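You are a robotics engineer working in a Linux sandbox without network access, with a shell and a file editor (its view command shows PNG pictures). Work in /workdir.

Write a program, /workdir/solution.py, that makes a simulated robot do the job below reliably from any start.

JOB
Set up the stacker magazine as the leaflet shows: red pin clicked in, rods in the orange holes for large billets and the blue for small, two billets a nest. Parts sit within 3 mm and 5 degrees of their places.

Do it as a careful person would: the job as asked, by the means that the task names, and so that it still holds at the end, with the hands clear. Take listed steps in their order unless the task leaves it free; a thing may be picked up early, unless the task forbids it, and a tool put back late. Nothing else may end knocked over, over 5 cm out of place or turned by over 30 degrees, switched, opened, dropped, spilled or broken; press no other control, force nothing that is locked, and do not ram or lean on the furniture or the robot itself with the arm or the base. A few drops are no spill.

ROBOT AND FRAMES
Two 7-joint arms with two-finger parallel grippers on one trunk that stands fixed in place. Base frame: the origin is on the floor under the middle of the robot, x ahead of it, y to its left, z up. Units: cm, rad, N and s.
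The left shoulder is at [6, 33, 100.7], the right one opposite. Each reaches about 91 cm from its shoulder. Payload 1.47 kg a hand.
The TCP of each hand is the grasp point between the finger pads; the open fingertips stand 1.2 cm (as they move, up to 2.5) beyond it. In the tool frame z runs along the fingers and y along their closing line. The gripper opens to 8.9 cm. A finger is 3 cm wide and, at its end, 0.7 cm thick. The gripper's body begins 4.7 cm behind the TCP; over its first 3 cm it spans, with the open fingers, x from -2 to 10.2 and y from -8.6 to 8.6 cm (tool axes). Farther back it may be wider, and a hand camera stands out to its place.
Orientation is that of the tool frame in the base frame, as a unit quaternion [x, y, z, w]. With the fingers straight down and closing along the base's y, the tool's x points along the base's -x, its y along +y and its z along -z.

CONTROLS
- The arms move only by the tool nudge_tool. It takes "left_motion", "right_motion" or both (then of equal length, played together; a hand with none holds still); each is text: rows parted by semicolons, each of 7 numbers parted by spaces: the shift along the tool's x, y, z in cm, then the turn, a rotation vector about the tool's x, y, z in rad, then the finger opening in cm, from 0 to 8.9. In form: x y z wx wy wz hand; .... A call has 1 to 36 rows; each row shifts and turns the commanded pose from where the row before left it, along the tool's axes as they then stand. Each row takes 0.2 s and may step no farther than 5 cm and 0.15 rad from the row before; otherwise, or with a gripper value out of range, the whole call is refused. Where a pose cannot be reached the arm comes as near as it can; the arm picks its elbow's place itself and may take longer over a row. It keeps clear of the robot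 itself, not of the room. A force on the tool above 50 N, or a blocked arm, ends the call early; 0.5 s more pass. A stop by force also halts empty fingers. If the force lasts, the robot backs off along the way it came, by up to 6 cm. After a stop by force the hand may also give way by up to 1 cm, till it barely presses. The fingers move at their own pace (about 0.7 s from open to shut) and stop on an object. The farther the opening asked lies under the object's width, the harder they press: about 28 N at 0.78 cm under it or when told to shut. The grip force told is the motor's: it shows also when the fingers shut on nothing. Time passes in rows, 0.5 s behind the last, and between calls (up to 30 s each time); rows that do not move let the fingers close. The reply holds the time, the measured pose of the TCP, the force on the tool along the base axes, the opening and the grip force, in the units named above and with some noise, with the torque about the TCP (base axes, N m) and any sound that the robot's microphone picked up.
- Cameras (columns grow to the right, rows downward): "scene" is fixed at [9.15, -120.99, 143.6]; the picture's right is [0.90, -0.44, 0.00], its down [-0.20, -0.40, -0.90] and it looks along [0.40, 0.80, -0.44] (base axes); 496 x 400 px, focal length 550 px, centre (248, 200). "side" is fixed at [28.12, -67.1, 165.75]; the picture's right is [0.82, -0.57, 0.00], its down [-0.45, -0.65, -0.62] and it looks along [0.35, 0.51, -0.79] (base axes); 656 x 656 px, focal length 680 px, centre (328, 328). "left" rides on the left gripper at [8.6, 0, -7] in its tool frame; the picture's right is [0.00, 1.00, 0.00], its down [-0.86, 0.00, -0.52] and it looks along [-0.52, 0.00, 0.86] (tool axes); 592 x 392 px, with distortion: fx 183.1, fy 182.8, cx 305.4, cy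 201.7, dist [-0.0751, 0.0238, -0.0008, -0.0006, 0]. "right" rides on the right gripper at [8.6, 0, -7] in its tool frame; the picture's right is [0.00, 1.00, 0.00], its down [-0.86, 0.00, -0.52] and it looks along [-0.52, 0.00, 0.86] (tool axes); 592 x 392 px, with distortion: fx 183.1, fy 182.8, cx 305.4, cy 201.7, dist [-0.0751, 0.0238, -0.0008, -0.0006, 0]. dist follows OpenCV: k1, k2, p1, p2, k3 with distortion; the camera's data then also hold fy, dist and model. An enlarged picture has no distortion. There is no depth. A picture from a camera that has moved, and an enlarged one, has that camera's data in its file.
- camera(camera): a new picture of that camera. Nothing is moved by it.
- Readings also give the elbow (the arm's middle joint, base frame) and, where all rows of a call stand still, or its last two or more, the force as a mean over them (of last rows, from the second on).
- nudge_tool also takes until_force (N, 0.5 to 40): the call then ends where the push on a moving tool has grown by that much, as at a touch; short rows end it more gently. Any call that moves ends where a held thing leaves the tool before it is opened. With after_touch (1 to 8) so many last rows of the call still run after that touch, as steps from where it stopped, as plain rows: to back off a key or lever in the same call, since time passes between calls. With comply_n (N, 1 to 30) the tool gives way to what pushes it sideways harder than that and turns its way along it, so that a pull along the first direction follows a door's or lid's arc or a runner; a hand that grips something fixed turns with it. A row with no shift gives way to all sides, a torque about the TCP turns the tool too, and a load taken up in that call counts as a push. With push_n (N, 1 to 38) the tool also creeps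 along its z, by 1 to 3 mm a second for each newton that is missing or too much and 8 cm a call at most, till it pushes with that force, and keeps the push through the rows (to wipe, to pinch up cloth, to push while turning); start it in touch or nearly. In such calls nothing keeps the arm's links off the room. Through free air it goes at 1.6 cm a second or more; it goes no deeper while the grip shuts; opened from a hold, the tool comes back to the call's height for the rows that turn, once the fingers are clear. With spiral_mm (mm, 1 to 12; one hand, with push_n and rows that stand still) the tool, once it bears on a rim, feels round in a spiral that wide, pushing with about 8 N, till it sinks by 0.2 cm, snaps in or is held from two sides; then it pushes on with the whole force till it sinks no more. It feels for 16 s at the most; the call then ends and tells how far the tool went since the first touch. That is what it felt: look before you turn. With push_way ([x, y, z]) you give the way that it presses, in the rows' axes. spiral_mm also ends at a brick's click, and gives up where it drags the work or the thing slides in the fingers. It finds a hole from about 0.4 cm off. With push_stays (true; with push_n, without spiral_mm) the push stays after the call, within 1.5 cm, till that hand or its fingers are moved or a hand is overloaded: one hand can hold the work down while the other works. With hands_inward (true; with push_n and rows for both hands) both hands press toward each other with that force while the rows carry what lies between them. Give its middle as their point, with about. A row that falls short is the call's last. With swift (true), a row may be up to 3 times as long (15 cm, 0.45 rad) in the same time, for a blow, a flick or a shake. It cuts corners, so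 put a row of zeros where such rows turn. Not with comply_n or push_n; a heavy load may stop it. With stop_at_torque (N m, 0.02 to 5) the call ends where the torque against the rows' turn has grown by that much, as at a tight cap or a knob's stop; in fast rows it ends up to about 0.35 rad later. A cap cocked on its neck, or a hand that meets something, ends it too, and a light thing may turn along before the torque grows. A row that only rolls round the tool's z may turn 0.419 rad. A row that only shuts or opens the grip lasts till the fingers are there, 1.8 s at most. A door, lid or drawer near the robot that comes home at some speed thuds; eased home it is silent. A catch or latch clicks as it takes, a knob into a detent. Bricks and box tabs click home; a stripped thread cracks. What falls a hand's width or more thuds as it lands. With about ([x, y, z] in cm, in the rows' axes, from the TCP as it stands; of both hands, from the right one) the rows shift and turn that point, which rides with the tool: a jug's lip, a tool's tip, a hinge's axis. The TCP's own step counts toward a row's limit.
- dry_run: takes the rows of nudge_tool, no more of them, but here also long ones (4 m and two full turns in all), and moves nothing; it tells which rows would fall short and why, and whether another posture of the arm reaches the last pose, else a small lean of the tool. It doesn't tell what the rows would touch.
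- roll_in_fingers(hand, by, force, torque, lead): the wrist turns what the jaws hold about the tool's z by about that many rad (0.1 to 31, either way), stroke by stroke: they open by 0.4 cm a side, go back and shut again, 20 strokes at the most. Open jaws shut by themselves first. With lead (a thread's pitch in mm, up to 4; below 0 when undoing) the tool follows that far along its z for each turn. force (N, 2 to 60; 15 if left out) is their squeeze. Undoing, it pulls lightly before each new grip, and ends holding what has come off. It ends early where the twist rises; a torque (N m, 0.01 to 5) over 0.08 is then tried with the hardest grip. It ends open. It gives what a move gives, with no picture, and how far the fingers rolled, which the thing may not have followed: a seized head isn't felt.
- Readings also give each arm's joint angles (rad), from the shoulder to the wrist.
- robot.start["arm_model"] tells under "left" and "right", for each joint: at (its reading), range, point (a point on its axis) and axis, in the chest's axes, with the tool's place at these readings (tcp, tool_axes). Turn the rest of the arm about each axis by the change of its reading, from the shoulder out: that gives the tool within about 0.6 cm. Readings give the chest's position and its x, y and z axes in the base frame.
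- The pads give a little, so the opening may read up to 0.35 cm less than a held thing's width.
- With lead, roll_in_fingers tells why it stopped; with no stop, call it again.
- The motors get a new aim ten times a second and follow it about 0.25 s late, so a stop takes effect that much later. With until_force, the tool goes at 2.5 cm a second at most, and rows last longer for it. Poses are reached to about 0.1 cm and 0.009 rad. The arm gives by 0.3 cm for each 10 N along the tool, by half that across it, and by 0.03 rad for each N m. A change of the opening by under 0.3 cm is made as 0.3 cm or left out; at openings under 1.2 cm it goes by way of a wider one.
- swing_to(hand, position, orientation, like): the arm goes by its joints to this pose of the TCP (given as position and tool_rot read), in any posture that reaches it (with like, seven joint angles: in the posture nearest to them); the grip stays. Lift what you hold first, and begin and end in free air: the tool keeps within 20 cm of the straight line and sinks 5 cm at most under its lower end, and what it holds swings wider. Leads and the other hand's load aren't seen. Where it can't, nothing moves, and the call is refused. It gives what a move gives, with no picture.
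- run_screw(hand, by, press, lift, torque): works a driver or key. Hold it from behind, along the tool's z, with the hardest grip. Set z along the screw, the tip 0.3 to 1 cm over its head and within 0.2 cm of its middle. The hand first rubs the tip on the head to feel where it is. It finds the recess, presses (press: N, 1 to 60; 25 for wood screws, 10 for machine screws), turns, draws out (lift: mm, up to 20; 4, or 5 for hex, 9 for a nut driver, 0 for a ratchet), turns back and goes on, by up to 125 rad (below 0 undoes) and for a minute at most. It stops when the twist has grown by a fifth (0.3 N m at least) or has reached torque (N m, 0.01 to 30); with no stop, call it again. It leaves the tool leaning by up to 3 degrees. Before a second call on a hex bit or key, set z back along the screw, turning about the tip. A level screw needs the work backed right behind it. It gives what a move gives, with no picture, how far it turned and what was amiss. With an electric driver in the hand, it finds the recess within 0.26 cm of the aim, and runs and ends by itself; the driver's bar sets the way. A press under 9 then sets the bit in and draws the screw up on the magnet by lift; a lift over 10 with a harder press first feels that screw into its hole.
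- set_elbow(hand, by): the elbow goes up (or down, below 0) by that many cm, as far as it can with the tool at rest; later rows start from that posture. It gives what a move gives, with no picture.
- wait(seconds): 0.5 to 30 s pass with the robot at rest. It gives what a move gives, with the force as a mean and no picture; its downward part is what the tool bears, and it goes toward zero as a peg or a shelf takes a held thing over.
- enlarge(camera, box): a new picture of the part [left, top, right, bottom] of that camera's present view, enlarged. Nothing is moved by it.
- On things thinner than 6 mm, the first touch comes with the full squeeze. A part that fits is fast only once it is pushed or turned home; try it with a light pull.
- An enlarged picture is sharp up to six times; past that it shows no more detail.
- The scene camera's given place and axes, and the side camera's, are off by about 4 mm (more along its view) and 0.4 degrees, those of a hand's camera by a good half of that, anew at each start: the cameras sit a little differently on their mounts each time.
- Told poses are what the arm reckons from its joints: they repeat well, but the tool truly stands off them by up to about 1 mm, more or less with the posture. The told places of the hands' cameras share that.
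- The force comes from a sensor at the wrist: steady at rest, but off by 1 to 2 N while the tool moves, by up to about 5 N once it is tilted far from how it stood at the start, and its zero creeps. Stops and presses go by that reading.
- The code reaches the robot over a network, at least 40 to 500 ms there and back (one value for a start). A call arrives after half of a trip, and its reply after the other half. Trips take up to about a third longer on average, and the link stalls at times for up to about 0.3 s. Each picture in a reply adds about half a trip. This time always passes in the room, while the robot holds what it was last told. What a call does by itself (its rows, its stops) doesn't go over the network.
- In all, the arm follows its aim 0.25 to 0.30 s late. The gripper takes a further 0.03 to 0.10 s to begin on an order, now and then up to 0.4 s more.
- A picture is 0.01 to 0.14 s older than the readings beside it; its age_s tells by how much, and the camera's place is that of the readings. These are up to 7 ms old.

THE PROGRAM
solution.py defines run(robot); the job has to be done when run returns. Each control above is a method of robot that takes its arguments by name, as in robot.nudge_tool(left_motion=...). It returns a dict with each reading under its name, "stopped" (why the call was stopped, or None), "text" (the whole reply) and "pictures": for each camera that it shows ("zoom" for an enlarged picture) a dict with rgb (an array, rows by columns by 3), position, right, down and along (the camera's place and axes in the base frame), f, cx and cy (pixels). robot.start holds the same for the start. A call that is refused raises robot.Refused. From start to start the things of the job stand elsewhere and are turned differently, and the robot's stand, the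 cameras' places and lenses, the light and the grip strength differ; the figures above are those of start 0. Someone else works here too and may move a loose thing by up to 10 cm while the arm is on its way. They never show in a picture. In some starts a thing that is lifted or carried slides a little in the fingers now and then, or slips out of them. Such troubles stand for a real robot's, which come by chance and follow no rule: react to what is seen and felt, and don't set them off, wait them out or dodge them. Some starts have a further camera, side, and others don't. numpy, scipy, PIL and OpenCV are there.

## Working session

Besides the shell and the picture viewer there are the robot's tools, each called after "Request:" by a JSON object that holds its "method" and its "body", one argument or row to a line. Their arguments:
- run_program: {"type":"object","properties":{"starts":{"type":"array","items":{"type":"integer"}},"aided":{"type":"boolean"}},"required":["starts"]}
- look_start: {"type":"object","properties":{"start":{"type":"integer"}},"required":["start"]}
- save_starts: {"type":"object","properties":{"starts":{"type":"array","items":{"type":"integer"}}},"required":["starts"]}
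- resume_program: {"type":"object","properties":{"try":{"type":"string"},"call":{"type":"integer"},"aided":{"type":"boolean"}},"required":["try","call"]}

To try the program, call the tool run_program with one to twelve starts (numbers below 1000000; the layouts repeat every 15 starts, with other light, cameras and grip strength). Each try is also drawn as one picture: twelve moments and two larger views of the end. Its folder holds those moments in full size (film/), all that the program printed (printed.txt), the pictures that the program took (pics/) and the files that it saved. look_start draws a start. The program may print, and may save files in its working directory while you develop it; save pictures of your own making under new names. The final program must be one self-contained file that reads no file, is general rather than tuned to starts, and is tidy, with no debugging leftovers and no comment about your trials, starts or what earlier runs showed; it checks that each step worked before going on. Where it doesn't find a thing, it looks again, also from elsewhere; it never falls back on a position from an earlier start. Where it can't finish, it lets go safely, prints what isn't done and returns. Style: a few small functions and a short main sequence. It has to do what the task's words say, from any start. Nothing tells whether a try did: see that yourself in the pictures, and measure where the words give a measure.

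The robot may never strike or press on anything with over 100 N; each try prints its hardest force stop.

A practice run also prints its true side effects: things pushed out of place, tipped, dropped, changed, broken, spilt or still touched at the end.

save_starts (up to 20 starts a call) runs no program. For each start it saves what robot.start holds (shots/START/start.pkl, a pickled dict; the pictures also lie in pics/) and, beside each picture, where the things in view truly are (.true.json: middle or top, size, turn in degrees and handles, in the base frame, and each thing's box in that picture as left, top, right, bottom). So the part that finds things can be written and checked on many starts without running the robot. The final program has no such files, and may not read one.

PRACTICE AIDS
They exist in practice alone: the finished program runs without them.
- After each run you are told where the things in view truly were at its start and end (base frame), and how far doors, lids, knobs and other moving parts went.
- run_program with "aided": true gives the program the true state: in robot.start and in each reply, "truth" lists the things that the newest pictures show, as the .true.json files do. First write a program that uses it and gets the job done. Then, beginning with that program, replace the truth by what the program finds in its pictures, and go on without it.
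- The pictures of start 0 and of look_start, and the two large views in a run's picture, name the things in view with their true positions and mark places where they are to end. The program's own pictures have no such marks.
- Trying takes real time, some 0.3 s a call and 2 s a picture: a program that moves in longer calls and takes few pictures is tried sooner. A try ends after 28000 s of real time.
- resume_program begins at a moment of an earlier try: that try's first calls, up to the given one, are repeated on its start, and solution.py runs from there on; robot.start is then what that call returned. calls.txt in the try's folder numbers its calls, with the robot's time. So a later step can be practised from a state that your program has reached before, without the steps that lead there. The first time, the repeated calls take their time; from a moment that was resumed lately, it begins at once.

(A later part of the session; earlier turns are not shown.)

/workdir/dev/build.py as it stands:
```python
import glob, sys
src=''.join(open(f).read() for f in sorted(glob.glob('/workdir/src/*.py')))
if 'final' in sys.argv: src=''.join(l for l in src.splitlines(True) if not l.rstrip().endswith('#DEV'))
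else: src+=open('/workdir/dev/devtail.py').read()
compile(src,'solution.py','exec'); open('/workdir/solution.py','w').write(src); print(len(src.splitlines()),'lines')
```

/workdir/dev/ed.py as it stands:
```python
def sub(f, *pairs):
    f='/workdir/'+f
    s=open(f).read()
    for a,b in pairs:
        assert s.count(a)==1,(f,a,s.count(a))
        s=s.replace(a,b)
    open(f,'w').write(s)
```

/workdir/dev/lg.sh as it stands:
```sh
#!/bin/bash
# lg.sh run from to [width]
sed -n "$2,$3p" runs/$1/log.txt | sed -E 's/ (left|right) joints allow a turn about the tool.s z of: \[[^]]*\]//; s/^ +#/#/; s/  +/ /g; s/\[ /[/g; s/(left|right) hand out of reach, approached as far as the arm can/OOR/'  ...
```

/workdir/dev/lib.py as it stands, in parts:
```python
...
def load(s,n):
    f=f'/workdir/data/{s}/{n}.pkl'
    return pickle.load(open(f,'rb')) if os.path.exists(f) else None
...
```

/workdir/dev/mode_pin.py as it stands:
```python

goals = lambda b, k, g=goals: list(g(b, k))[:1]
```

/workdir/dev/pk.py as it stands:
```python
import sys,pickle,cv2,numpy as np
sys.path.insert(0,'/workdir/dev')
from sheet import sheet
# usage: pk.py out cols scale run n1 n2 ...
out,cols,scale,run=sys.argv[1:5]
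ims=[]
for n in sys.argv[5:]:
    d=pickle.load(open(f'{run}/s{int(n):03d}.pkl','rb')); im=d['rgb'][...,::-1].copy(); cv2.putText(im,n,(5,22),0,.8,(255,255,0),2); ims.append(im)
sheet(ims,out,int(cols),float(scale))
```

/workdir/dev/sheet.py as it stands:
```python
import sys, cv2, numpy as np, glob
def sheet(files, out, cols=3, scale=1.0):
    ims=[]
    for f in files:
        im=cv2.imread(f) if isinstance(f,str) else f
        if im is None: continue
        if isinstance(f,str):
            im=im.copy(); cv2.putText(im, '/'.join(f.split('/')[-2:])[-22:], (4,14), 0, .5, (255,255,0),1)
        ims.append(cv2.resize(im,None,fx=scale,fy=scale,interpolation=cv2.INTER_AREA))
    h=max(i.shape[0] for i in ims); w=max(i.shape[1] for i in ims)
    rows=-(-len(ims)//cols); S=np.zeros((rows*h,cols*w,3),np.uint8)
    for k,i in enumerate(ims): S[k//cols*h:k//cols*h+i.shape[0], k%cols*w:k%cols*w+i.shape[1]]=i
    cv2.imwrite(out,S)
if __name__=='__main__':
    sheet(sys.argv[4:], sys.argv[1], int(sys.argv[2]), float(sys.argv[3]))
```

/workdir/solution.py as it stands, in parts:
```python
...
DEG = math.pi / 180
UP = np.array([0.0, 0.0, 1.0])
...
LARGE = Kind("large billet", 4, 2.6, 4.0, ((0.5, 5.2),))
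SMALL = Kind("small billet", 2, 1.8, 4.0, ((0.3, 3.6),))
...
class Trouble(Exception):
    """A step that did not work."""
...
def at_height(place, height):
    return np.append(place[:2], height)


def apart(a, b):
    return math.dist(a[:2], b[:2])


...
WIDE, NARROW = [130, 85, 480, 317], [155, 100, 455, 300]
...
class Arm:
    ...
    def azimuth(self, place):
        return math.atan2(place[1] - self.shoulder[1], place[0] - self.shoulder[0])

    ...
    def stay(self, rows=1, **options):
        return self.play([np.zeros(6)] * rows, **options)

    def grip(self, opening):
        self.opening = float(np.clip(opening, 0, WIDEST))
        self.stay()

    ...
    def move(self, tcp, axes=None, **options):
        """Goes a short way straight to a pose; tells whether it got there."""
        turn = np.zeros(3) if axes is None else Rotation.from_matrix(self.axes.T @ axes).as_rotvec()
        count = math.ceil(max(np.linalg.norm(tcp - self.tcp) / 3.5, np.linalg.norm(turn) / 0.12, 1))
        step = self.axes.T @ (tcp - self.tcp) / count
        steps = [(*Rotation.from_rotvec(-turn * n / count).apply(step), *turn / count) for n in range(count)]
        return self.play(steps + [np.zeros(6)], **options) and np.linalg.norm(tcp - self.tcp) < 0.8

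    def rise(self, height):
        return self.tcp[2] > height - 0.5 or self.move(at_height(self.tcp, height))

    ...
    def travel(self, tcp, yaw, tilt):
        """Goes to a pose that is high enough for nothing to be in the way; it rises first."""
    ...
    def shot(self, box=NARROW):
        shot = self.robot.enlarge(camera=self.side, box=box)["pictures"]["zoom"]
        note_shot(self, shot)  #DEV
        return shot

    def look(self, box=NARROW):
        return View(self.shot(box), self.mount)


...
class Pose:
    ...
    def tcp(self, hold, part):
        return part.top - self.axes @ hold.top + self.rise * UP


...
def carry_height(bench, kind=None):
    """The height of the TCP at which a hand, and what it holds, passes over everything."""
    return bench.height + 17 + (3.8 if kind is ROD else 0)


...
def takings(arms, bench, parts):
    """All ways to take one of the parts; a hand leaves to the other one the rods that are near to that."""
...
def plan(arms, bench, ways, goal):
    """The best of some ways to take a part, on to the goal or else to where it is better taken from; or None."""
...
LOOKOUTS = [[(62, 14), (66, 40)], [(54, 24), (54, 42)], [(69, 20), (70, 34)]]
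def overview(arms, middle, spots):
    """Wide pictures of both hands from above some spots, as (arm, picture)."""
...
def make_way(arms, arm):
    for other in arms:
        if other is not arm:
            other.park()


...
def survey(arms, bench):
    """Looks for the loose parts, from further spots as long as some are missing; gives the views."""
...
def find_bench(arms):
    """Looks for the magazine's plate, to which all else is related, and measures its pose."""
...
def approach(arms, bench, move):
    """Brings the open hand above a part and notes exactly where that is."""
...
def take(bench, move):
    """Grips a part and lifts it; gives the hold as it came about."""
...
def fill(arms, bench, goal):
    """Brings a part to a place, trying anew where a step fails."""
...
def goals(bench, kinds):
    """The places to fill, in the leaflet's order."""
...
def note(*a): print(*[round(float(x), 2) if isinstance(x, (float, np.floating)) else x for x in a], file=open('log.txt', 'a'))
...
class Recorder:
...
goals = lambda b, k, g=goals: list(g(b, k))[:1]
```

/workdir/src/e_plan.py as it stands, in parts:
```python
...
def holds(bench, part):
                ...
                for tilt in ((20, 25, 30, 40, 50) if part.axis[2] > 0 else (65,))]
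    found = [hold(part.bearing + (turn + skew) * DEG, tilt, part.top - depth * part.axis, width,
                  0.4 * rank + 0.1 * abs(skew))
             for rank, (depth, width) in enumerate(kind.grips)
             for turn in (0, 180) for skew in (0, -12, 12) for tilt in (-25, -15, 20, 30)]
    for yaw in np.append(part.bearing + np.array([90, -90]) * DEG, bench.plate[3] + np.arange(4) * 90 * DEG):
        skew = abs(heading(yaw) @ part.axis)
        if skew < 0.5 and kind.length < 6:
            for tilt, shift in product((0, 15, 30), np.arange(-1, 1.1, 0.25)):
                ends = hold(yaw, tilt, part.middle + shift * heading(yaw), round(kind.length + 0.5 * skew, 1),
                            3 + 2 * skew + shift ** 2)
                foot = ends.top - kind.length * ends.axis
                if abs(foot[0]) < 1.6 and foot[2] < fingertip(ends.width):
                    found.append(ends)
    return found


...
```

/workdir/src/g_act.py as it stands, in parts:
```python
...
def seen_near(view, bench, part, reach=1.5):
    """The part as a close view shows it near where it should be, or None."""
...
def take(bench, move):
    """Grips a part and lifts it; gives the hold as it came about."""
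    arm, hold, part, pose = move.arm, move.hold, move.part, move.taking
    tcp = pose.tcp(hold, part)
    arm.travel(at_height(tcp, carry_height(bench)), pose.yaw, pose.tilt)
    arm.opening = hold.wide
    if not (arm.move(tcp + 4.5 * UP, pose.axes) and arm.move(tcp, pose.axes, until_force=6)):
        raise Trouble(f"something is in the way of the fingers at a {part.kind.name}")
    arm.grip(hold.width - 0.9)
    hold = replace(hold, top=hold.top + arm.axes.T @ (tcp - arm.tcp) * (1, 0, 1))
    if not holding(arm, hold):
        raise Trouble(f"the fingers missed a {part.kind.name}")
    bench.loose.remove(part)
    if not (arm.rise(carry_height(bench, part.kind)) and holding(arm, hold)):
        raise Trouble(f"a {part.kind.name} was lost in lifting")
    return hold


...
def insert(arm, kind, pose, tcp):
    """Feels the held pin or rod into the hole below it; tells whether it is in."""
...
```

```bash
cd /workdir; for s in 38 32 37 44; do echo == $s; grep -n -v '^ *#' runs/017_start$s/log.txt | grep -v "stock [rls]\|label\|calib\|plate\|rack" | cut -c1-150 | head -24;  grep -n "snap\|left the tool" runs/017_start$s/log.txt | cut -c1-170; done
```

```text
== 38
43:stock pin 1 0.74 [53.7  9.8] -0.07 [ 66.2 -12.6] 0.76 [53.8 10.1] -0.29 [ 66.3 -12.7]
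55:   pin [53.8  10.05 75.3 ] 0.83 [53.91 10.07 75.3 ] -114.0
56:MOVE right pin [53.91 10.07 75.3 ] y-0 t15 w 4.8 -> [58.79 -9.5  75.3 ] y114 t15 rise 0.0 cost 17.44 STAGE real 75
60:TROUBLE the fingers missed a pin
78:stock pin 1 -0.29 [ 66.2 -12.7] 0.70 [53.6 10.5] -0.06 [ 66.2 -12.6] 0.76 [53.8 10.7] -0.27 [ 66.3 -12.4]
== 32
46:stock pin 1 0.86 [60.8  2.3] -0.06 [66.1  2.4] 0.83 [60.6  2.4] -0.17 [66.1  2.6] 0.49 [93.5 53.5] 0.91 [60.7  2.1] -0.23 [66.2  2.3]
57:   pin [60.68  2.1  75.29] 0.94 [60.78  2.2  75.29] 108.0
58:MOVE left pin [60.78  2.2  75.29] y-0 t15 w 4.8 -> [58.73  8.56 75.29] y-108 t15 rise 0.0 cost 8.34 STAGE real 93
63:TROUBLE the fingers missed a pin
79:stock pin 1 0.83 [61.5 -6.1] -0.07 [66.1  2.4] -0.20 [66.1  2.7] 0.46 [93.7 53.5] 0.90 [61.6 -6.2] -0.24 [66.2  2.3] 0.95 [61.6 -6.3]
86:   pin [61.57 -6.25 75.29] 0.93 [61.57 -6.2  75.29] 36.0
87:MOVE right pin [61.57 -6.2  75.29] y36 t30 w 1.0 -> [58.73  8.56 75.29] y0 t30 rise 0.0 cost 4.32 STAGE real 136
95:   put: short by [ 0.02  0.01 -0.  ]
105:   pin [58.73  8.56 75.29] 0.87 [58.73  7.94 75.29] -3.0
106:MOVE left pin [58.73  7.94 75.29] y-3 t-15 w 2.4 -> [66.14  2.21 80.09] y-30 t75 rise 0.0 cost 5.5  real 161
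116:   pin [66.11  2.19 90.59] 0.54 [66.06  2.24 90.59] 0.0
117:   aim: held off (tool) [0. 0. 0.] drift [0.12 0.12 0.  ] 6
120:   put: short by [-0.01 -0.03  1.39]
122:   spiral: short by [-0.1  -0.05  0.28]
135:   eased: short by [-0.15 -0.02 -0.23]
133:      #104 t183 l [64.4   3.32 80.37] y-30 t77 w2.47/1.5 F [ 1. -2. 13.]  E22 heard: snap
== 37
47:stock pin 1 0.92 [62.3 14.6] -0.06 [66.2 17.3] 0.64 [62.4 14.6] 0.40 [93.6 68.6] 0.90 [62.4 14.7] -0.17 [66.2 17.2]
58:   pin [62.31 14.6  75.3 ] 0.94 [62.42 14.59 75.3 ] -96.0
59:MOVE left pin [62.42 14.59 75.3 ] y-0 t15 w 4.7 -> [58.77 26.39 75.3 ] y96 t15 rise 0.0 cost 10.06 STAGE real 87
67:   put: short by [ 0.02 -0.02 -0.  ]
73:   pin [58.77 26.39 75.3 ] 0.84 [58.72 25.14 75.3 ] 0.0
74:MOVE left pin [58.72 25.14 75.3 ] y0 t-15 w 2.4 -> [66.21 17.1  80.1 ] y-30 t75 rise 0.0 cost 5.46  real 109
84:   pin [66.25 17.15 90.57] 0.53 [66.2  17.05 90.57] 0.0
85:   aim: held off (tool) [0. 0. 0.] drift [0.   0.03 0.  ] 7
88:   put: short by [ 0.02 -0.02  0.37]
99:   eased: short by [-0.03  0.01 -0.08]
97:      #76 t130 l [64.5  18.1  80.54] y-31 t77 w2.43/1.5 F [ 2. -1. 10.]  E32 heard: snap
== 44
45:stock pin 1 -0.27 [66.3  2.3] 0.69 [53.7 33.5] -0.06 [66.3  2.4] 0.90 [53.9 31.5] 0.45 [93.8 53.6]
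54:   pin [53.86 31.54 75.38] 0.94 [53.93 31.47 75.38] -105.0
55:MOVE left pin [53.93 31.47 75.38] y-0 t15 w 4.7 -> [58.87 11.51 75.38] y105 t15 rise 0.0 cost 12.4 STAGE real 84
59:TROUBLE the fingers missed a pin
75:stock pin 1 0.85 [52.8 22.2] -0.06 [66.3  2.4] 0.78 [52.8 22.3] 0.43 [94.  53.6] 0.83 [52.8 22.2] -0.26 [66.3  2.3]
83:   pin [52.78 22.18 75.38] 0.88 [52.84 22.26 75.38] -105.0
84:MOVE right pin [52.84 22.26 75.38] y-0 t30 w 4.7 -> [58.87 11.51 75.38] y105 t30 rise 0.0 cost 7.43 STAGE real 122
88:TROUBLE the fingers missed a pin
105:stock pin 1 0.84 [53.2 24.5] -0.26 [66.3  2.3] 0.68 [53.7 22.9] -0.07 [66.3  2.5] 0.86 [53.6 23.3] -0.29 [66.4  2.6] 0.43 [93.9 53.6]
111:   pin [53.56 23.26 75.38] 0.87 [53.57 23.04 75.38] -105.0
112:MOVE left pin [53.57 23.04 75.38] y-0 t15 w 4.7 -> [58.87 11.51 75.38] y105 t15 rise 0.0 cost 10.75 STAGE real 159
116:TROUBLE the fingers missed a pin
132:stock pin 1 0.66 [53.5 23.5] -0.06 [66.3  2.4] 0.83 [53.9 23.6] -0.29 [66.4  2.5] 0.44 [93.9 53.6] 0.68 [53.7 24.8] -0.26 [66.3  2.3]
139:   pin [53.94 23.64 75.38] 0.89 [54.07 23.41 75.38] -99.0
140:MOVE left pin [54.07 23.41 75.38] y-0 t15 w 4.7 -> [58.87 11.51 75.38] y99 t15 rise 0.0 cost 11.36 STAGE real 194
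144:TROUBLE the fingers missed a pin
160:stock pin 1 0.68 [53.3 24.9] -0.06 [66.3  2.5] 0.83 [54.2 24. ] -0.30 [66.3  2.6] 0.46 [93.7 53.6] 0.64 [54.  25.3] -0.26 [66.3  2.3]
167:   pin [54.24 23.98 75.38] 0.87 [54.14 23.78 75.38] -102.0
168:MOVE left pin [54.14 23.78 75.38] y-0 t15 w 4.7 -> [58.87 11.51 75.38] y102 t15 rise 0.0 cost 12.22 STAGE real 231
172:TROUBLE the fingers missed a pin
188:stock pin 1 0.71 [53.6 25.1] -0.06 [66.3  2.4] 0.81 [54.4 24.3] -0.30 [66.3  2.6] 0.44 [93.9 53.6] -0.27 [66.3  2.3]
195:   pin [54.43 24.29 75.38] 0.87 [54.38 24.14 75.38] -102.0
196:MOVE left pin [54.38 24.14 75.38] y-0 t15 w 4.7 -> [58.88 14.51 75.38] y102 t15 rise 0.0 cost 12.57 STAGE real 263
200:TROUBLE the fingers missed a pin
```

```bash
cd /workdir; dev/lg.sh 017_start44 52 60 150;  dev/lg.sh 017_start44 109 117 150; dev/lg.sh 017_start32 57 64 150; dev/lg.sh 017_start37 58 64 150
```

```text
#39 t68 l [53.52 33.57 91.24] y-0 t15 w8.88/8.9 F [0. 0. -0.] {'swing': 0.05} E33
#40 shot left
 pin [53.86 31.54 75.38] 0.94 [53.93 31.47 75.38] -105.0
MOVE left pin [53.93 31.47 75.38] y-0 t15 w 4.7 -> [58.87 11.51 75.38] y105 t15 rise 0.0 cost 12.4 STAGE real 84
#41 t73 l [53.57 33.93 81.53] y-0 t15 w6.89/6.9 F [-0. 1. -0.] E33
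#42 t75 l [53.48 33.7 77.07] y-0 t15 w6.89/6.9 F [0. 0. -0.] {'until_force': 6} E33
#43 t76 l [53.46 33.7 77.05] y-1 t15 w3.81/3.8 F [0. 0. -0.] E33
TROUBLE the fingers missed a pin
#44 t78 l [53.46 33.7 77.05] y-1 t15 w4.81/4.8 F [0. 0. -0.] E33
#82 t140 l [53. 25.3 91.15] y0 t15 w8.88/8.9 F [-0. 0. -0.] {'swing': 0.05} E32
#83 shot left
 pin [53.56 23.26 75.38] 0.87 [53.57 23.04 75.38] -105.0
MOVE left pin [53.57 23.04 75.38] y-0 t15 w 4.7 -> [58.87 11.51 75.38] y105 t15 rise 0.0 cost 10.75 STAGE real 159
#84 t144 l [52.84 25.38 81.61] y-0 t15 w6.89/6.9 F [0. 0. -0.] E32
#85 t147 l [52.87 25.26 77.02] y-0 t15 w6.89/6.9 F [-0. 0. -0.] {'until_force': 6} E31
#86 t148 l [52.92 25.23 77.22] y-0 t15 w3.89/3.8 F [0. 0. 0.] E31
TROUBLE the fingers missed a pin
#87 t150 l [52.87 25.3 77. ] y-0 t15 w4.89/4.9 F [0. 0. -0.] E31
 pin [60.68 2.1 75.29] 0.94 [60.78 2.2 75.29] 108.0
MOVE left pin [60.78 2.2 75.29] y-0 t15 w 4.8 -> [58.73 8.56 75.29] y-108 t15 rise 0.0 cost 8.34 STAGE real 93
#44 t79 l [60.69 0.04 91.09] y-0 t15 w8.89/8.9 F [0. -0. 0.] {'swing': 0.01} E23
#45 t80 l [60.69 0.01 81.51] y-1 t15 w6.99/7.0 F [0. -0. 0.] E21
#46 t83 l [60.81 -0.05 77.23] y-1 t15 w6.99/7.0 F [-1. 1. 4.] {'until_force': 6} E20
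#47 t84 l [60.73 0.02 76.9 ] y-0 t15 w3.91/3.9 F [0. -0. 0.] E20
TROUBLE the fingers missed a pin
#48 t85 l [60.73 0.01 76.91] y-0 t15 w4.90/4.9 F [0. -0. 0.] E20
 pin [62.31 14.6 75.3 ] 0.94 [62.42 14.59 75.3 ] -96.0
MOVE left pin [62.42 14.59 75.3 ] y-0 t15 w 4.7 -> [58.77 26.39 75.3 ] y96 t15 rise 0.0 cost 10.06 STAGE real 87
#45 t80 l [61.39 16.8 81.46] y0 t15 w6.88/6.9 F [0. -0. 0.] E28
#46 t83 l [61.34 16.89 76.95] y0 t15 w6.88/6.9 F [0. -0. 0.] {'until_force': 6} E27
#47 t84 l [61.34 16.89 76.96] y0 t15 w4.67/3.8 F [0. -0. 0.] E27
#48 t86 l [61.32 16.91 91.1 ] y0 t15 w4.67/3.8 F [-0. -0. -0.] E29
#49 t89 l [56.67 25.07 91.15] y96 t15 w4.67/3.8 F [0. -0. -0.] {'swing': 0.04} E29
```

```bash
cd /workdir; sed -n 40,50p runs/017_start32/calls.txt | cut -c1-150; python dev/build.py; cat >> solution.py <<'E'

def run(robot):
    robot = Recorder(robot)
    L, R = Arm(robot, "left"), Arm(robot, "right")
    L.opening = 7.0
    L.shot()
    L.move(np.array([60.69,0.01,81.5])); L.shot()
    L.move(np.array([60.72,0.01,79.5])); L.shot()
    L.move(np.array([60.72,0.01,76.9]), until_force=6); L.shot()
    L.grip(5.2); L.shot()
    L.grip(3.9); L.shot()
E
```

```text
40 70.4 s swing_to
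41 72.3 s swing_to
42 73.9 s swing_to
43 74.0 s enlarge
44 78.6 s swing_to
45 80.1 s nudge_tool
46 82.8 s nudge_tool
47 84.1 s nudge_tool
48 85.2 s nudge_tool
49 87.1 s nudge_tool
50 87.3 s enlarge
1053 lines
```

Request:
{"method": "resume_program", "body": {
  "try": "017_start32",
  "call": 44,
  "aided": true
}}

```text
start 32: the program ran to its end; ended at 87 s after 11 calls; force stops 0; side effects: none; picture: runs/018_start32/film.png
truly, at the start (base frame, cm): guide rod middle [63.1, 33.6, 78.9], turned -90.0 degrees; guide rod middle [63.1, 29.0, 78.9], turned -90.0 degrees; guide rod middle [63.1, 24.4, 78.9], turned -90.0 degrees; guide rod middle [67.7, 33.6, 78.9], turned -90.0 degrees; guide rod middle [67.7, 29.0, 78.9], turned -90.0 degrees; guide rod middle [67.7, 24.4, 78.9], turned -90.0 degrees; guide rod middle [72.3, 33.6, 78.9], turned -90.0 degrees; guide rod middle [72.3, 29.0, 78.9], turned -90.0 degrees; guide rod middle [72.3, 24.4, 78.9], turned -90.0 degrees; guide rod middle [76.9, 33.6, 78.9], turned -90.0 degrees; guide rod middle [76.9, 29.0, 78.9], turned -90.0 degrees; guide rod middle [76.9, 24.4, 78.9], turned -90.0 degrees; large billet middle [55.2, -16.5, 76.0], turned 19.0 degrees; small billet middle [81.3, -24.1, 76.0], turned -168.0 degrees; large billet middle [83.8, -10.9, 76.0], turned 143.0 degrees; large billet middle [69.1, -46.4, 76.0], turned -138.0 degrees
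truly, at the end (base frame, cm): guide rod middle [63.1, 33.6, 78.9], turned -90.0 degrees; guide rod middle [63.1, 29.0, 78.9], turned -90.0 degrees; guide rod middle [63.1, 24.4, 78.9], turned -90.0 degrees; guide rod middle [67.7, 33.6, 78.9], turned -90.0 degrees; guide rod middle [67.7, 29.0, 78.9], turned -90.0 degrees; guide rod middle [67.7, 24.4, 78.9], turned -90.0 degrees; guide rod middle [72.3, 33.6, 78.9], turned -90.0 degrees; guide rod middle [72.3, 29.0, 78.9], turned -90.0 degrees; guide rod middle [72.3, 24.4, 78.9], turned -90.0 degrees; guide rod middle [76.9, 33.6, 78.9], turned -90.0 degrees; guide rod middle [76.9, 29.0, 78.9], turned -90.0 degrees; guide rod middle [76.9, 24.4, 78.9], turned -90.0 degrees; large billet middle [55.2, -16.5, 76.0], turned 19.0 degrees; small billet middle [81.3, -24.1, 76.0], turned -168.0 degrees; large billet middle [83.8, -10.9, 76.0], turned 143.0 degrees; large billet middle [69.1, -46.4, 76.0], turned -138.0 degrees
```

```bash
cd /workdir; dev/lg.sh 018_start32 1 20 150; python dev/pk.py tmp/a.png 3 0.7 runs/018_start32 1 3 5 7 9 11
```

```text
#1 shot left
#2 t80 l [60.71 0.05 81.5 ] y-1 t15 w6.99/7.0 F [0. -0. 0.] E21
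#3 shot left
#4 t82 l [60.67 -0.06 79.49] y-1 t15 w6.99/7.0 F [0. 0. 0.] E21
#5 shot left
#6 t84 l [60.83 -0. 77.22] y-1 t15 w7.03/7.0 F [-1. 1. 5.] {'until_force': 6} E20
#7 shot left
#8 t85 l [60.73 0.04 76.89] y-0 t15 w5.24/5.2 F [0. 0. 0.] E20
#9 shot left
#10 t87 l [60.71 0.03 76.88] y-0 t15 w3.91/3.9 F [0. 0. 0.] E20
#11 shot left
```

View /workdir/tmp/a.png

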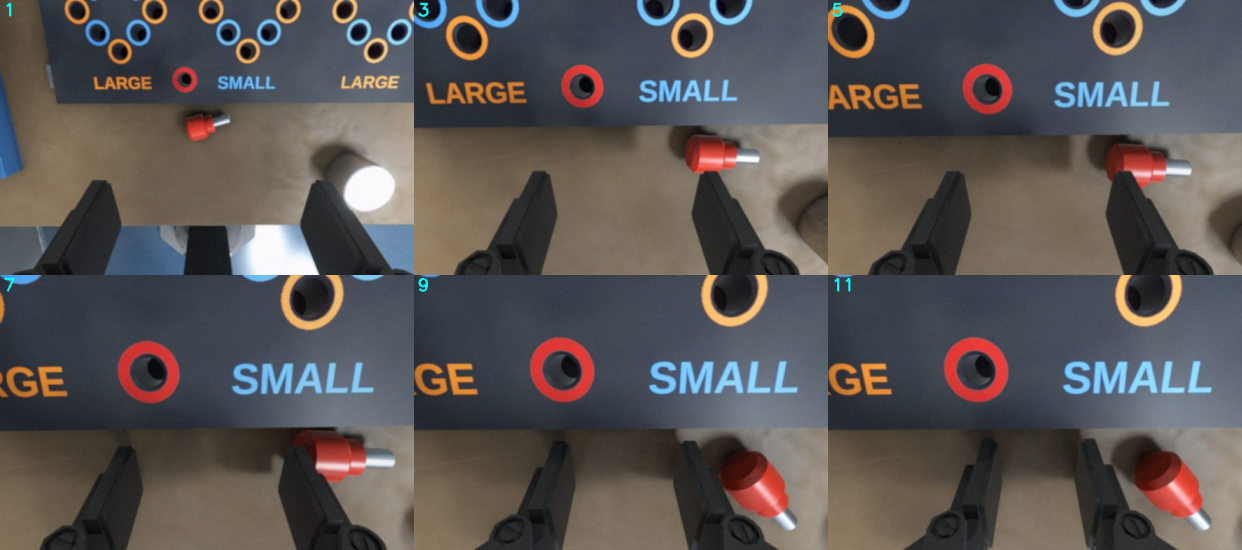

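```bash
cd /workdir; python dev/build.py; cat >> solution.py <<'E'

def run(robot):
    robot = Recorder(robot)
    L, R = Arm(robot, "left"), Arm(robot, "right")
    L.opening = 6.9
    L.shot()
    R.travel(np.array([45,-10,95.]), 90*DEG, 45*DEG); R.travel(np.array([47.5,3,86.]), 80*DEG, 65*DEG); R.move(np.array([47.5,4,81.]))
    box=[240,40,380,150]
    R.shot(WIDE)
    L.move(np.array([52.87,25.26,77.02]), until_force=6); L.shot(); R.shot(box)
    L.grip(4.9); L.shot(); R.shot(box)
    L.grip(4.4); L.shot(); R.shot(box)
    L.grip(3.8); L.shot(); R.shot(box)
E
```

```text
1053 lines
```

Request:
{"method": "resume_program", "body": {
  "try": "017_start44",
  "call": 84,
  "aided": true
}}

```text
start 44: the program ran to its end; ended at 166 s after 22 calls; force stops 0; side effects: mg lock is still touched; picture: runs/019_start44/film.png
truly, at the start (base frame, cm): guide rod middle [63.1, 33.6, 78.9], turned -90.0 degrees; guide rod middle [63.1, 29.0, 78.9], turned -90.0 degrees; guide rod middle [63.1, 24.4, 78.9], turned -90.0 degrees; guide rod middle [67.7, 33.6, 78.9], turned -90.0 degrees; guide rod middle [67.7, 29.0, 78.9], turned -90.0 degrees; guide rod middle [67.7, 24.4, 78.9], turned -90.0 degrees; guide rod middle [72.3, 33.6, 78.9], turned -90.0 degrees; guide rod middle [72.3, 29.0, 78.9], turned -90.0 degrees; guide rod middle [72.3, 24.4, 78.9], turned -90.0 degrees; guide rod middle [76.9, 33.6, 78.9], turned -90.0 degrees; guide rod middle [76.9, 29.0, 78.9], turned -90.0 degrees; guide rod middle [76.9, 24.4, 78.9], turned -90.0 degrees; large billet middle [61.4, -28.6, 76.0], turned 88.0 degrees; small billet middle [53.0, -35.5, 76.0], turned 5.0 degrees; large billet middle [67.5, -38.2, 76.0], turned -89.0 degrees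; large billet middle [71.3, -47.5, 76.0], turned 111.0 degrees
truly, at the end (base frame, cm): guide rod middle [63.1, 33.6, 78.9], turned -90.0 degrees; guide rod middle [63.1, 29.0, 78.9], turned -90.0 degrees; guide rod middle [63.1, 24.4, 78.9], turned -90.0 degrees; guide rod middle [67.7, 33.6, 78.9], turned -90.0 degrees; guide rod middle [67.7, 29.0, 78.9], turned -90.0 degrees; guide rod middle [67.7, 24.4, 78.9], turned -90.0 degrees; guide rod middle [72.3, 33.6, 78.9], turned -90.0 degrees; guide rod middle [72.3, 29.0, 78.9], turned -90.0 degrees; guide rod middle [72.3, 24.4, 78.9], turned -90.0 degrees; guide rod middle [76.9, 33.6, 78.9], turned -90.0 degrees; guide rod middle [76.9, 29.0, 78.9], turned -90.0 degrees; guide rod middle [76.9, 24.4, 78.9], turned -90.0 degrees; large billet middle [61.4, -28.6, 76.0], turned 88.0 degrees; small billet middle [53.0, -35.5, 76.0], turned 5.0 degrees; large billet middle [67.5, -38.2, 76.0], turned -89.0 degrees; large billet middle [71.3, -47.5, 76.0], turned 111.0 degrees
```

```bash
cd /workdir; dev/lg.sh 019_start44 1 40 150 | grep -v shot; python dev/pk.py tmp/a.png 4 0.55 runs/019_start44 $(grep -o '#[0-9]* shot' runs/019_start44/log.txt | tr -dc '0-9\n')
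```

```text
#2 t148 r [44.97 -9.98 95.04] y90 t45 w8.83/8.9 F [0. -0. -0.] {'swing': 0.0} E-33
#3 t150 r [45.31 -8.28 93.89] y81 t18 w8.83/8.9 F [0. -0. -0.] {'swing': 0.12} E-31
#4 t151 r [45.61 -6.78 92.7 ] y69 t5 w8.83/8.9 F [-0. 0. -1.] {'swing': 0.03} E-31
#5 t153 r [45.92 -5.09 91.53] y63 t12 w8.83/8.9 F [0. -0. -0.] {'swing': 0.03} E-31
#6 t154 r [46.28 -3.53 90.48] y61 t25 w8.83/8.9 F [0. -0. -0.] {'swing': 0.03} E-31
#7 t156 r [46.9 -0.28 88.27] y71 t42 w8.83/8.9 F [0. 0. -0.] {'swing': 0.02} E-29
#8 t157 r [47.49 3.02 86.01] y80 t65 w8.83/8.9 F [0. -0. -0.] {'swing': 0.04} E-26
#9 t158 r [47.44 4.01 80.98] y80 t65 w8.83/8.9 F [0. -0. -0.] E-24
#11 t161 l [52.84 25.28 76.95] y-0 t15 w6.89/6.9 F [0. 0. -0.] {'until_force': 6} E31
#14 t163 l [52.83 25.28 76.97] y-0 t15 w4.89/4.9 F [-0. 0. -0.] E31
#17 t164 l [52.83 25.28 76.97] y-0 t15 w4.40/4.4 F [-0. 0. -0.] E31
#20 t166 l [52.86 25.33 77.08] y-1 t15 w3.83/3.8 F [-0. 0. 1.] E31 stopped in row 1 (left hand): the held thing left the tool
```

View /workdir/tmp/a.png

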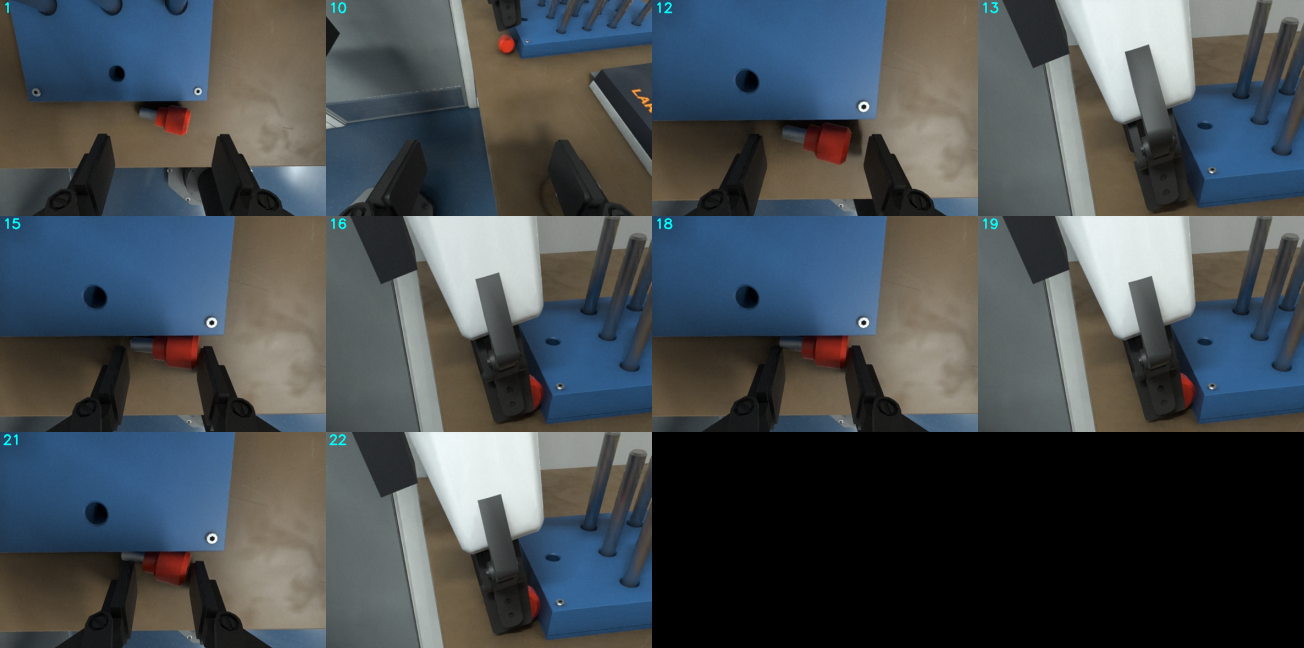

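```bash
cd /workdir; python - <<'E'
import sys; sys.path.insert(0,'dev')
from ed import sub
sub('src/e_plan.py',
("np.arange(-1, 1.1, 0.25)):","np.arange(-1.2, 1.3, 0.2)):"),
("product((0, 15, 30),","product((0, 15, 20),"),
("3 + 2 * skew + shift ** 2)","3 + 2 * skew + 10 * abs(shift))"),
("if abs(foot[0]) < 1.6 and","if abs(foot[0]) < 1.8 and"))
sub('src/g_act.py',
('''    if not (arm.move(tcp + 4.5 * UP, pose.axes) and arm.move(tcp, pose.axes, until_force=6)):
''','''    arm.move(tcp + 4 * UP, pose.axes)
    seen = seen_near(arm.look(), bench, part)
    if seen is None or apart(seen.top, part.top) > 0.7:
        raise Trouble(f"a {part.kind.name} has been moved")
    if not arm.move(tcp, pose.axes, until_force=6):
'''))
E
python dev/t6.py pin 17 22 23 29; python dev/build.py; cat dev/mode_pin.py >> solution.py
```

```text
17 rack 29 5s worst 4 p:l t20 y0 c2.2>t20 y-108 c2.4 STAGE w4.8 [59.  8.] 0 | p:l t-15 y0 c2.6>t75 y-30 c2.5 | ll
22 rack 44 2s worst 2 p:l t0 y0 c4.7>t0 y96 c3.4 STAGE w4.7 [59. 26.] 0 | p:l t-15 y0 c2.5>t75 y-30 c2.5 | ll
23 rack 14 3s worst 2 p:l t0 y-180 c6.8>t0 y-66 c2.3 STAGE w4.8 [ 59. -10.] 0 | p:r t-15 y0 c2.6>t75 y15 c2.5 | lr
29 rack 29 3s worst 2 p:l t15 y-0 c5.3>t15 y108 c3.8 STAGE w4.8 [59. 12.] 0 | p:l t-15 y0 c2.6>t75 y-23 c2.5 | ll
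1057 lines
```

Request:
{"method": "run_program", "body": {
  "starts": [38,44],
  "aided": true
}}

```text
start 38: the program ran to its end; ended at 152 s after 101 calls; force stops 0; side effects: none; picture: runs/020_start38/film.png
truly, at the start (base frame, cm): guide rod middle [63.1, 18.6, 78.9], turned -90.0 degrees; guide rod middle [63.1, 14.0, 78.9], turned -90.0 degrees; guide rod middle [63.1, 9.4, 78.9], turned -90.0 degrees; guide rod middle [67.7, 18.6, 78.9], turned -90.0 degrees; guide rod middle [67.7, 14.0, 78.9], turned -90.0 degrees; guide rod middle [67.7, 9.4, 78.9], turned -90.0 degrees; guide rod middle [72.3, 18.6, 78.9], turned -90.0 degrees; guide rod middle [72.3, 14.0, 78.9], turned -90.0 degrees; guide rod middle [72.3, 9.4, 78.9], turned -90.0 degrees; guide rod middle [76.9, 18.6, 78.9], turned -90.0 degrees; guide rod middle [76.9, 14.0, 78.9], turned -90.0 degrees; guide rod middle [76.9, 9.4, 78.9], turned -90.0 degrees; large billet middle [75.1, -53.4, 76.0], turned 14.0 degrees; small billet middle [65.8, -61.5, 76.0], turned -157.0 degrees; large billet middle [91.2, -44.9, 76.0], turned -176.0 degrees; large billet middle [61.2, -49.5, 76.0], turned 27.0 degrees
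truly, at the end (base frame, cm): guide rod middle [63.1, 18.6, 78.9], turned -90.0 degrees; guide rod middle [63.1, 14.0, 78.9], turned -90.0 degrees; guide rod middle [63.1, 9.4, 78.9], turned -90.0 degrees; guide rod middle [67.7, 18.6, 78.9], turned -90.0 degrees; guide rod middle [67.7, 14.0, 78.9], turned -90.0 degrees; guide rod middle [67.7, 9.4, 78.9], turned -90.0 degrees; guide rod middle [72.3, 18.6, 78.9], turned -90.0 degrees; guide rod middle [72.3, 14.0, 78.9], turned -90.0 degrees; guide rod middle [72.3, 9.4, 78.9], turned -90.0 degrees; guide rod middle [76.9, 18.6, 78.9], turned -90.0 degrees; guide rod middle [76.9, 14.0, 78.9], turned -90.0 degrees; guide rod middle [76.9, 9.4, 78.9], turned -90.0 degrees; large billet middle [75.1, -53.4, 76.0], turned 14.0 degrees; small billet middle [65.8, -61.5, 76.0], turned -157.0 degrees; large billet middle [91.2, -44.9, 76.0], turned -176.0 degrees; large billet middle [61.2, -49.5, 76.0], turned 27.0 degrees

start 44: the program ran to its end; ended at 148 s after 91 calls; force stops 0; side effects: none; picture: runs/020_start44/film.png
truly, at the start (base frame, cm): guide rod middle [63.1, 33.6, 78.9], turned -90.0 degrees; guide rod middle [63.1, 29.0, 78.9], turned -90.0 degrees; guide rod middle [63.1, 24.4, 78.9], turned -90.0 degrees; guide rod middle [67.7, 33.6, 78.9], turned -90.0 degrees; guide rod middle [67.7, 29.0, 78.9], turned -90.0 degrees; guide rod middle [67.7, 24.4, 78.9], turned -90.0 degrees; guide rod middle [72.3, 33.6, 78.9], turned -90.0 degrees; guide rod middle [72.3, 29.0, 78.9], turned -90.0 degrees; guide rod middle [72.3, 24.4, 78.9], turned -90.0 degrees; guide rod middle [76.9, 33.6, 78.9], turned -90.0 degrees; guide rod middle [76.9, 29.0, 78.9], turned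 -90.0 degrees; guide rod middle [76.9, 24.4, 78.9], turned -90.0 degrees; large billet middle [61.4, -28.6, 76.0], turned 88.0 degrees; small billet middle [53.0, -35.5, 76.0], turned 5.0 degrees; large billet middle [67.5, -38.2, 76.0], turned -89.0 degrees; large billet middle [71.3, -47.5, 76.0], turned 111.0 degrees
truly, at the end (base frame, cm): guide rod middle [63.1, 33.6, 78.9], turned -90.0 degrees; guide rod middle [63.1, 29.0, 78.9], turned -90.0 degrees; guide rod middle [63.1, 24.4, 78.9], turned -90.0 degrees; guide rod middle [67.7, 33.6, 78.9], turned -90.0 degrees; guide rod middle [67.7, 29.0, 78.9], turned -90.0 degrees; guide rod middle [67.7, 24.4, 78.9], turned -90.0 degrees; guide rod middle [72.3, 33.6, 78.9], turned -90.0 degrees; guide rod middle [72.3, 29.0, 78.9], turned -90.0 degrees; guide rod middle [72.3, 24.4, 78.9], turned -90.0 degrees; guide rod middle [76.9, 33.6, 78.9], turned -90.0 degrees; guide rod middle [76.9, 29.0, 78.9], turned -90.0 degrees; guide rod middle [76.9, 24.4, 78.9], turned -90.0 degrees; large billet middle [61.4, -28.6, 76.0], turned 88.0 degrees; small billet middle [53.0, -35.5, 76.0], turned 5.0 degrees; large billet middle [67.5, -38.2, 76.0], turned -89.0 degrees; large billet middle [71.3, -47.5, 76.0], turned 111.0 degrees
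```

```bash
cd /workdir; cat > dev/ev.sh <<'E'
#!/bin/bash
# ev.sh run : events
grep -n 'MOVE\|TROUBLE\|NOT SEEN\|snap\|left the tool\|leant\|   pin\|spiral:' runs/$1/log.txt | sed -E 's/  +/ /g; s/\[ /[/g; s/ real [0-9]+//; s/ rise 0.0//' | cut -c1-${2:-140} | head -${3:-40}
E
chmod +x dev/ev.sh; for s in 38 44; do echo == $s; dev/ev.sh 020_start$s 140 24; done
```

```text
== 38
55: pin [53.96 9.94 75.42] 0.89 [53.87 10.01 75.42] -111.0
56:MOVE right pin [53.87 10.01 75.42] y180 t0 w 4.8 -> [58.76 -18.48 75.42] y-69 t0 cost 19.19 STAGE
59: pin [53.87 10.01 75.42] 0.9 [53.93 9.99 75.42] -108.0
62: #46 t74 r [54.1 12.14 91.22] y180 t-0 w3.67/3.9 F [-0. -0. 0.] E-17 stopped in row 6 (right hand): the held thing left the tool
63:TROUBLE a pin was lost in lifting
86: pin [56.45 19.07 77.92] 0.91 [56.55 19.02 77.92] -129.0
87:MOVE left pin [56.55 19.02 77.92] y-129 t-15 w 2.4 -> [66.23 -12.79 80.22] y-38 t75 cost 10.16
90: pin [56.55 19.02 77.92] 0.89 [56.55 19.02 77.92] -129.0
98: pin [66.28 -12.85 90.67] 0.46 [66.33 -12.95 90.67] 0.0
104: spiral: short by [-0.01 0.07 0.32]
116: #88 t135 l [64.51 -11.51 80.52] y-38 t78 w2.44/1.5 F [2. -1. 12.] E16 heard: snap
== 44
54: pin [53.94 31.51 75.36] 0.94 [53.84 31.51 75.36] -108.0
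55:MOVE left pin [53.84 31.51 75.36] y-0 t20 w 4.8 -> [58.87 11.51 75.36] y108 t20 cost 16.95 STAGE
58: pin [53.84 31.51 75.36] 0.92 [53.79 31.51 75.36] -108.0
71: pin [58.87 11.51 75.36] 0.84 [58.87 11.83 75.36] 3.0
72:MOVE left pin [58.87 11.83 75.36] y3 t-15 w 2.4 -> [66.29 2.19 80.16] y-45 t75 cost 5.54
75: pin [58.87 11.83 75.36] 0.85 [58.82 11.88 75.36] 3.0
84: pin [66.29 2.16 90.72] 0.6 [66.34 2.06 90.72] 0.0
99: #76 t128 l [64.79 3.67 80.53] y-46 t77 w2.48/1.5 F [1. 1. 12.] E27 heard: snap
```

```bash
cd /workdir; python -c "
import pickle
t=pickle.load(open('runs/020_start38/s041.pkl','rb'))['truth']; print(t[0]); print(t[-1])"; python dev/build.py; cat > dev/mode_drop.py <<'E'

def run(robot):
    robot = Recorder(robot)
    arms = [Arm(robot, "left"), Arm(robot, "right")]
    bench = find_bench(arms)
    views = survey(arms, bench)
    G = list(goals(bench, [LARGE, SMALL, LARGE]))
    for g in G[1:4]: fill(arms, bench, g)
    def drop(goal, share, tip=0):
        try:
            move = plan(arms, bench, takings(arms, bench, [p for p in bench.loose if p.kind is goal.kind]), goal)
            approach(arms, bench, move); arm = move.arm
            hold = take(bench, move)
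            if share:
                to = at_height(move.putting.tcp(hold, goal), arm.tcp[2])
                arm.travel(arm.tcp + share * (to - arm.tcp), move.taking.yaw, move.taking.tilt)
            if tip:
                arm.travel(arm.tcp, move.taking.yaw, move.taking.tilt - tip * DEG); arm.move(arm.tcp - 8 * UP)
            arm.grip(hold.width + 0.6); arm.stay(8); arm.rise(carry_height(bench))
            note('DROP', goal.kind.name, share, tip, arm.tcp)
            arm.shot(WIDE)
        except Trouble as t: note('TROUBLE', t); arm.grip(arm.width + 1); arm.rise(carry_height(bench))
    for share in (0, 0, 0.3, 0.6, 0.85): drop(G[5], share)
    drop(G[4], 0.85)
    drop(G[14], 0); drop(G[15], 0); drop(G[14], 0, 55); drop(G[15], 0, 55); drop(G[15], 0.8)
    note('SURVEY')
    for spots in LOOKOUTS: overview(arms, bench.plate[1], spots)
    T = {}
    import glob
    for f in sorted(glob.glob('s*.pkl'))[-12:]:
        for t in _pickle.load(open(f, 'rb'))['truth'] or []:
            T[tuple(np.round(t['centre']))] = t
    note('CLOSE')
    odd = [t for t in T.values() if 10 < t.get('tilt', 0) < 170]
    for t in sorted(odd, key=lambda t: -t['centre'][1]):
        c = np.array(t['centre']); note('ODD', t['name'], c, t.get('tilt'), t.get('turn'))
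        arm = arms[0] if c[1] > -3 else arms[1]
        if c[2] < 70: continue
        make_way(arms, arm)
        try:
            arm.travel(at_height(c, 91), arm.azimuth(c), 25 * DEG); arm.shot()
        except Trouble as e: note('TROUBLE', e)
    _pickle.dump(dict(plate=bench.plate, rack=bench.rack, leaflet=bench.leaflet, placed=[(p.kind.name, p.top) for p in bench.placed], truth=list(T.values())), open('bench.pkl', 'wb'))
E
cat dev/mode_drop.py >> solution.py
```

```text
{'name': 'guide rod', 'centre': [63.1, 18.6, 78.9], 'size': [1.2, 1.2, 9.0], 'yaw': -90.0, 'tilt': 0, 'foot_top_z': [74.4, 83.4]}
{'name': 'large billet', 'centre': [61.2, -49.5, 76.0], 'size': [5.2, 5.2, 4.0], 'yaw': 27.0, 'tilt': 0, 'foot_top_z': [74.0, 78.0]}
1057 lines
```

Request:
{"method": "run_program", "body": {
  "starts": [45,49],
  "aided": true
}}

```text
start 45: the program crashed; ended at 286 s after 192 calls; force stops 0; side effects: none; picture: runs/021_start45/film.png
truly, at the start (base frame, cm): guide rod middle [63.1, 28.6, 78.9], turned -90.0 degrees; guide rod middle [63.1, 24.0, 78.9], turned -90.0 degrees; guide rod middle [63.1, 19.4, 78.9], turned -90.0 degrees; guide rod middle [67.7, 28.6, 78.9], turned -90.0 degrees; guide rod middle [67.7, 24.0, 78.9], turned -90.0 degrees; guide rod middle [67.7, 19.4, 78.9], turned -90.0 degrees; guide rod middle [72.3, 28.6, 78.9], turned -90.0 degrees; guide rod middle [72.3, 24.0, 78.9], turned -90.0 degrees; guide rod middle [72.3, 19.4, 78.9], turned -90.0 degrees; guide rod middle [76.9, 28.6, 78.9], turned -90.0 degrees; guide rod middle [76.9, 24.0, 78.9], turned -90.0 degrees; guide rod middle [76.9, 19.4, 78.9], turned -90.0 degrees; large billet middle [67.5, -35.6, 76.0], turned -75.0 degrees; small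 billet middle [64.2, -55.1, 76.0], turned -129.0 degrees; large billet middle [84.5, -39.7, 76.0], turned -73.0 degrees; large billet middle [54.8, -40.1, 76.0], turned 82.0 degrees
truly, at the end (base frame, cm): guide rod middle [73.3, -0.1, 77.8], turned -158.0 degrees; guide rod middle [63.1, 24.0, 78.9], turned -90.0 degrees; guide rod middle [63.1, 19.4, 78.9], turned -90.0 degrees; guide rod middle [62.1, 12.7, 74.8], turned 57.0 degrees; guide rod middle [68.5, 6.1, 81.7], turned -112.0 degrees; guide rod middle [67.7, 19.4, 78.9], turned -90.0 degrees; guide rod middle [72.0, -0.4, 79.7], turned -112.0 degrees; guide rod middle [72.4, 23.9, 78.9], turned -96.0 degrees; guide rod middle [72.8, 12.8, 76.3], turned 172.0 degrees; guide rod middle [75.3, 3.0, 79.7], turned -104.0 degrees; guide rod middle [72.0, 6.3, 79.7], turned -105.0 degrees; guide rod middle [76.9, 19.4, 78.9], turned -50.0 degrees; large billet middle [67.5, -35.6, 76.0], turned -75.0 degrees; small billet middle [64.1, -58.1, 76.0], turned -115.0 degrees; large billet middle [84.5, -39.7, 76.0], turned -73.0 degrees; large billet middle [59.5, -47.4, 76.0], turned 85.0 degrees
Traceback (most recent call last):
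  File "solution.py", line 1069, in drop
    approach(arms, bench, move); arm = move.arm
    ~~~~~~~~^^^^^^^^^^^^^^^^^^^
  File "solution.py", line 849, in approach
    raise Trouble(f"a {part.kind.name} is not where it was")
<run_path>.Trouble: a large billet is not where it was

During handling of the above exception, another exception occurred:

Traceback (most recent call last):
  File "solution.py", line 1082, in run
    drop(G[14], 0); drop(G[15], 0); drop(G[14], 0, 55); drop(G[15], 0, 55); drop(G[15], 0.8)
                                                        ~~~~^^^^^^^^^^^^^^
  File "solution.py", line 1079, in drop
    except Trouble as t: note('TROUBLE', t); arm.grip(arm.width + 1); arm.rise(carry_height(bench))
                                             ^^^
UnboundLocalError: cannot access local variable 'arm' where it is not associated with a value

start 49: the program ran to its end; ended at 559 s after 329 calls; force stops 0; side effects: none; picture: runs/021_start49/film.png
truly, at the start (base frame, cm): guide rod middle [63.1, 28.6, 78.9], turned -90.0 degrees; guide rod middle [63.1, 24.0, 78.9], turned -90.0 degrees; guide rod middle [63.1, 19.4, 78.9], turned -90.0 degrees; guide rod middle [67.7, 28.6, 78.9], turned -90.0 degrees; guide rod middle [67.7, 24.0, 78.9], turned -90.0 degrees; guide rod middle [67.7, 19.4, 78.9], turned -90.0 degrees; guide rod middle [72.3, 28.6, 78.9], turned -90.0 degrees; guide rod middle [72.3, 24.0, 78.9], turned -90.0 degrees; guide rod middle [72.3, 19.4, 78.9], turned -90.0 degrees; guide rod middle [76.9, 28.6, 78.9], turned -90.0 degrees; guide rod middle [76.9, 24.0, 78.9], turned -90.0 degrees; guide rod middle [76.9, 19.4, 78.9], turned -90.0 degrees; large billet middle [66.4, -34.3, 76.0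], turned 16.0 degrees; small billet middle [78.3, -42.3, 76.0], turned -99.0 degrees; large billet middle [55.7, -25.0, 76.0], turned -178.0 degrees; large billet middle [60.0, -42.1, 76.0], turned 174.0 degrees
truly, at the end (base frame, cm): guide rod middle [84.8, 5.1, 74.6], turned -68.0 degrees; guide rod middle [63.1, 24.0, 78.9], turned -90.0 degrees; guide rod middle [62.8, 19.6, 78.9], turned -90.0 degrees; guide rod middle [65.7, 17.1, 77.2], turned -80.0 degrees; guide rod middle [69.9, 14.6, 74.6], turned -100.0 degrees; guide rod middle [67.7, 19.4, 78.9], turned -90.0 degrees; guide rod middle [72.0, -0.4, 79.7], turned -110.0 degrees; guide rod middle [72.3, 24.0, 78.9], turned -113.0 degrees; guide rod middle [74.6, 22.2, 77.2], turned -40.0 degrees; guide rod middle [75.3, 3.0, 79.7], turned -86.0 degrees; guide rod middle [72.0, 6.3, 79.7], turned -98.0 degrees; guide rod middle [76.9, 19.3, 78.9], turned -65.0 degrees; large billet middle [66.9, -33.0, 76.0], turned 8.0 degrees; small billet middle [78.2, -42.3, 76.0], turned -101.0 degrees; large billet middle [49.4, -25.8, 76.0], turned 158.0 degrees; large billet middle [70.0, -25.2, 79.2], turned 174.0 degrees
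```

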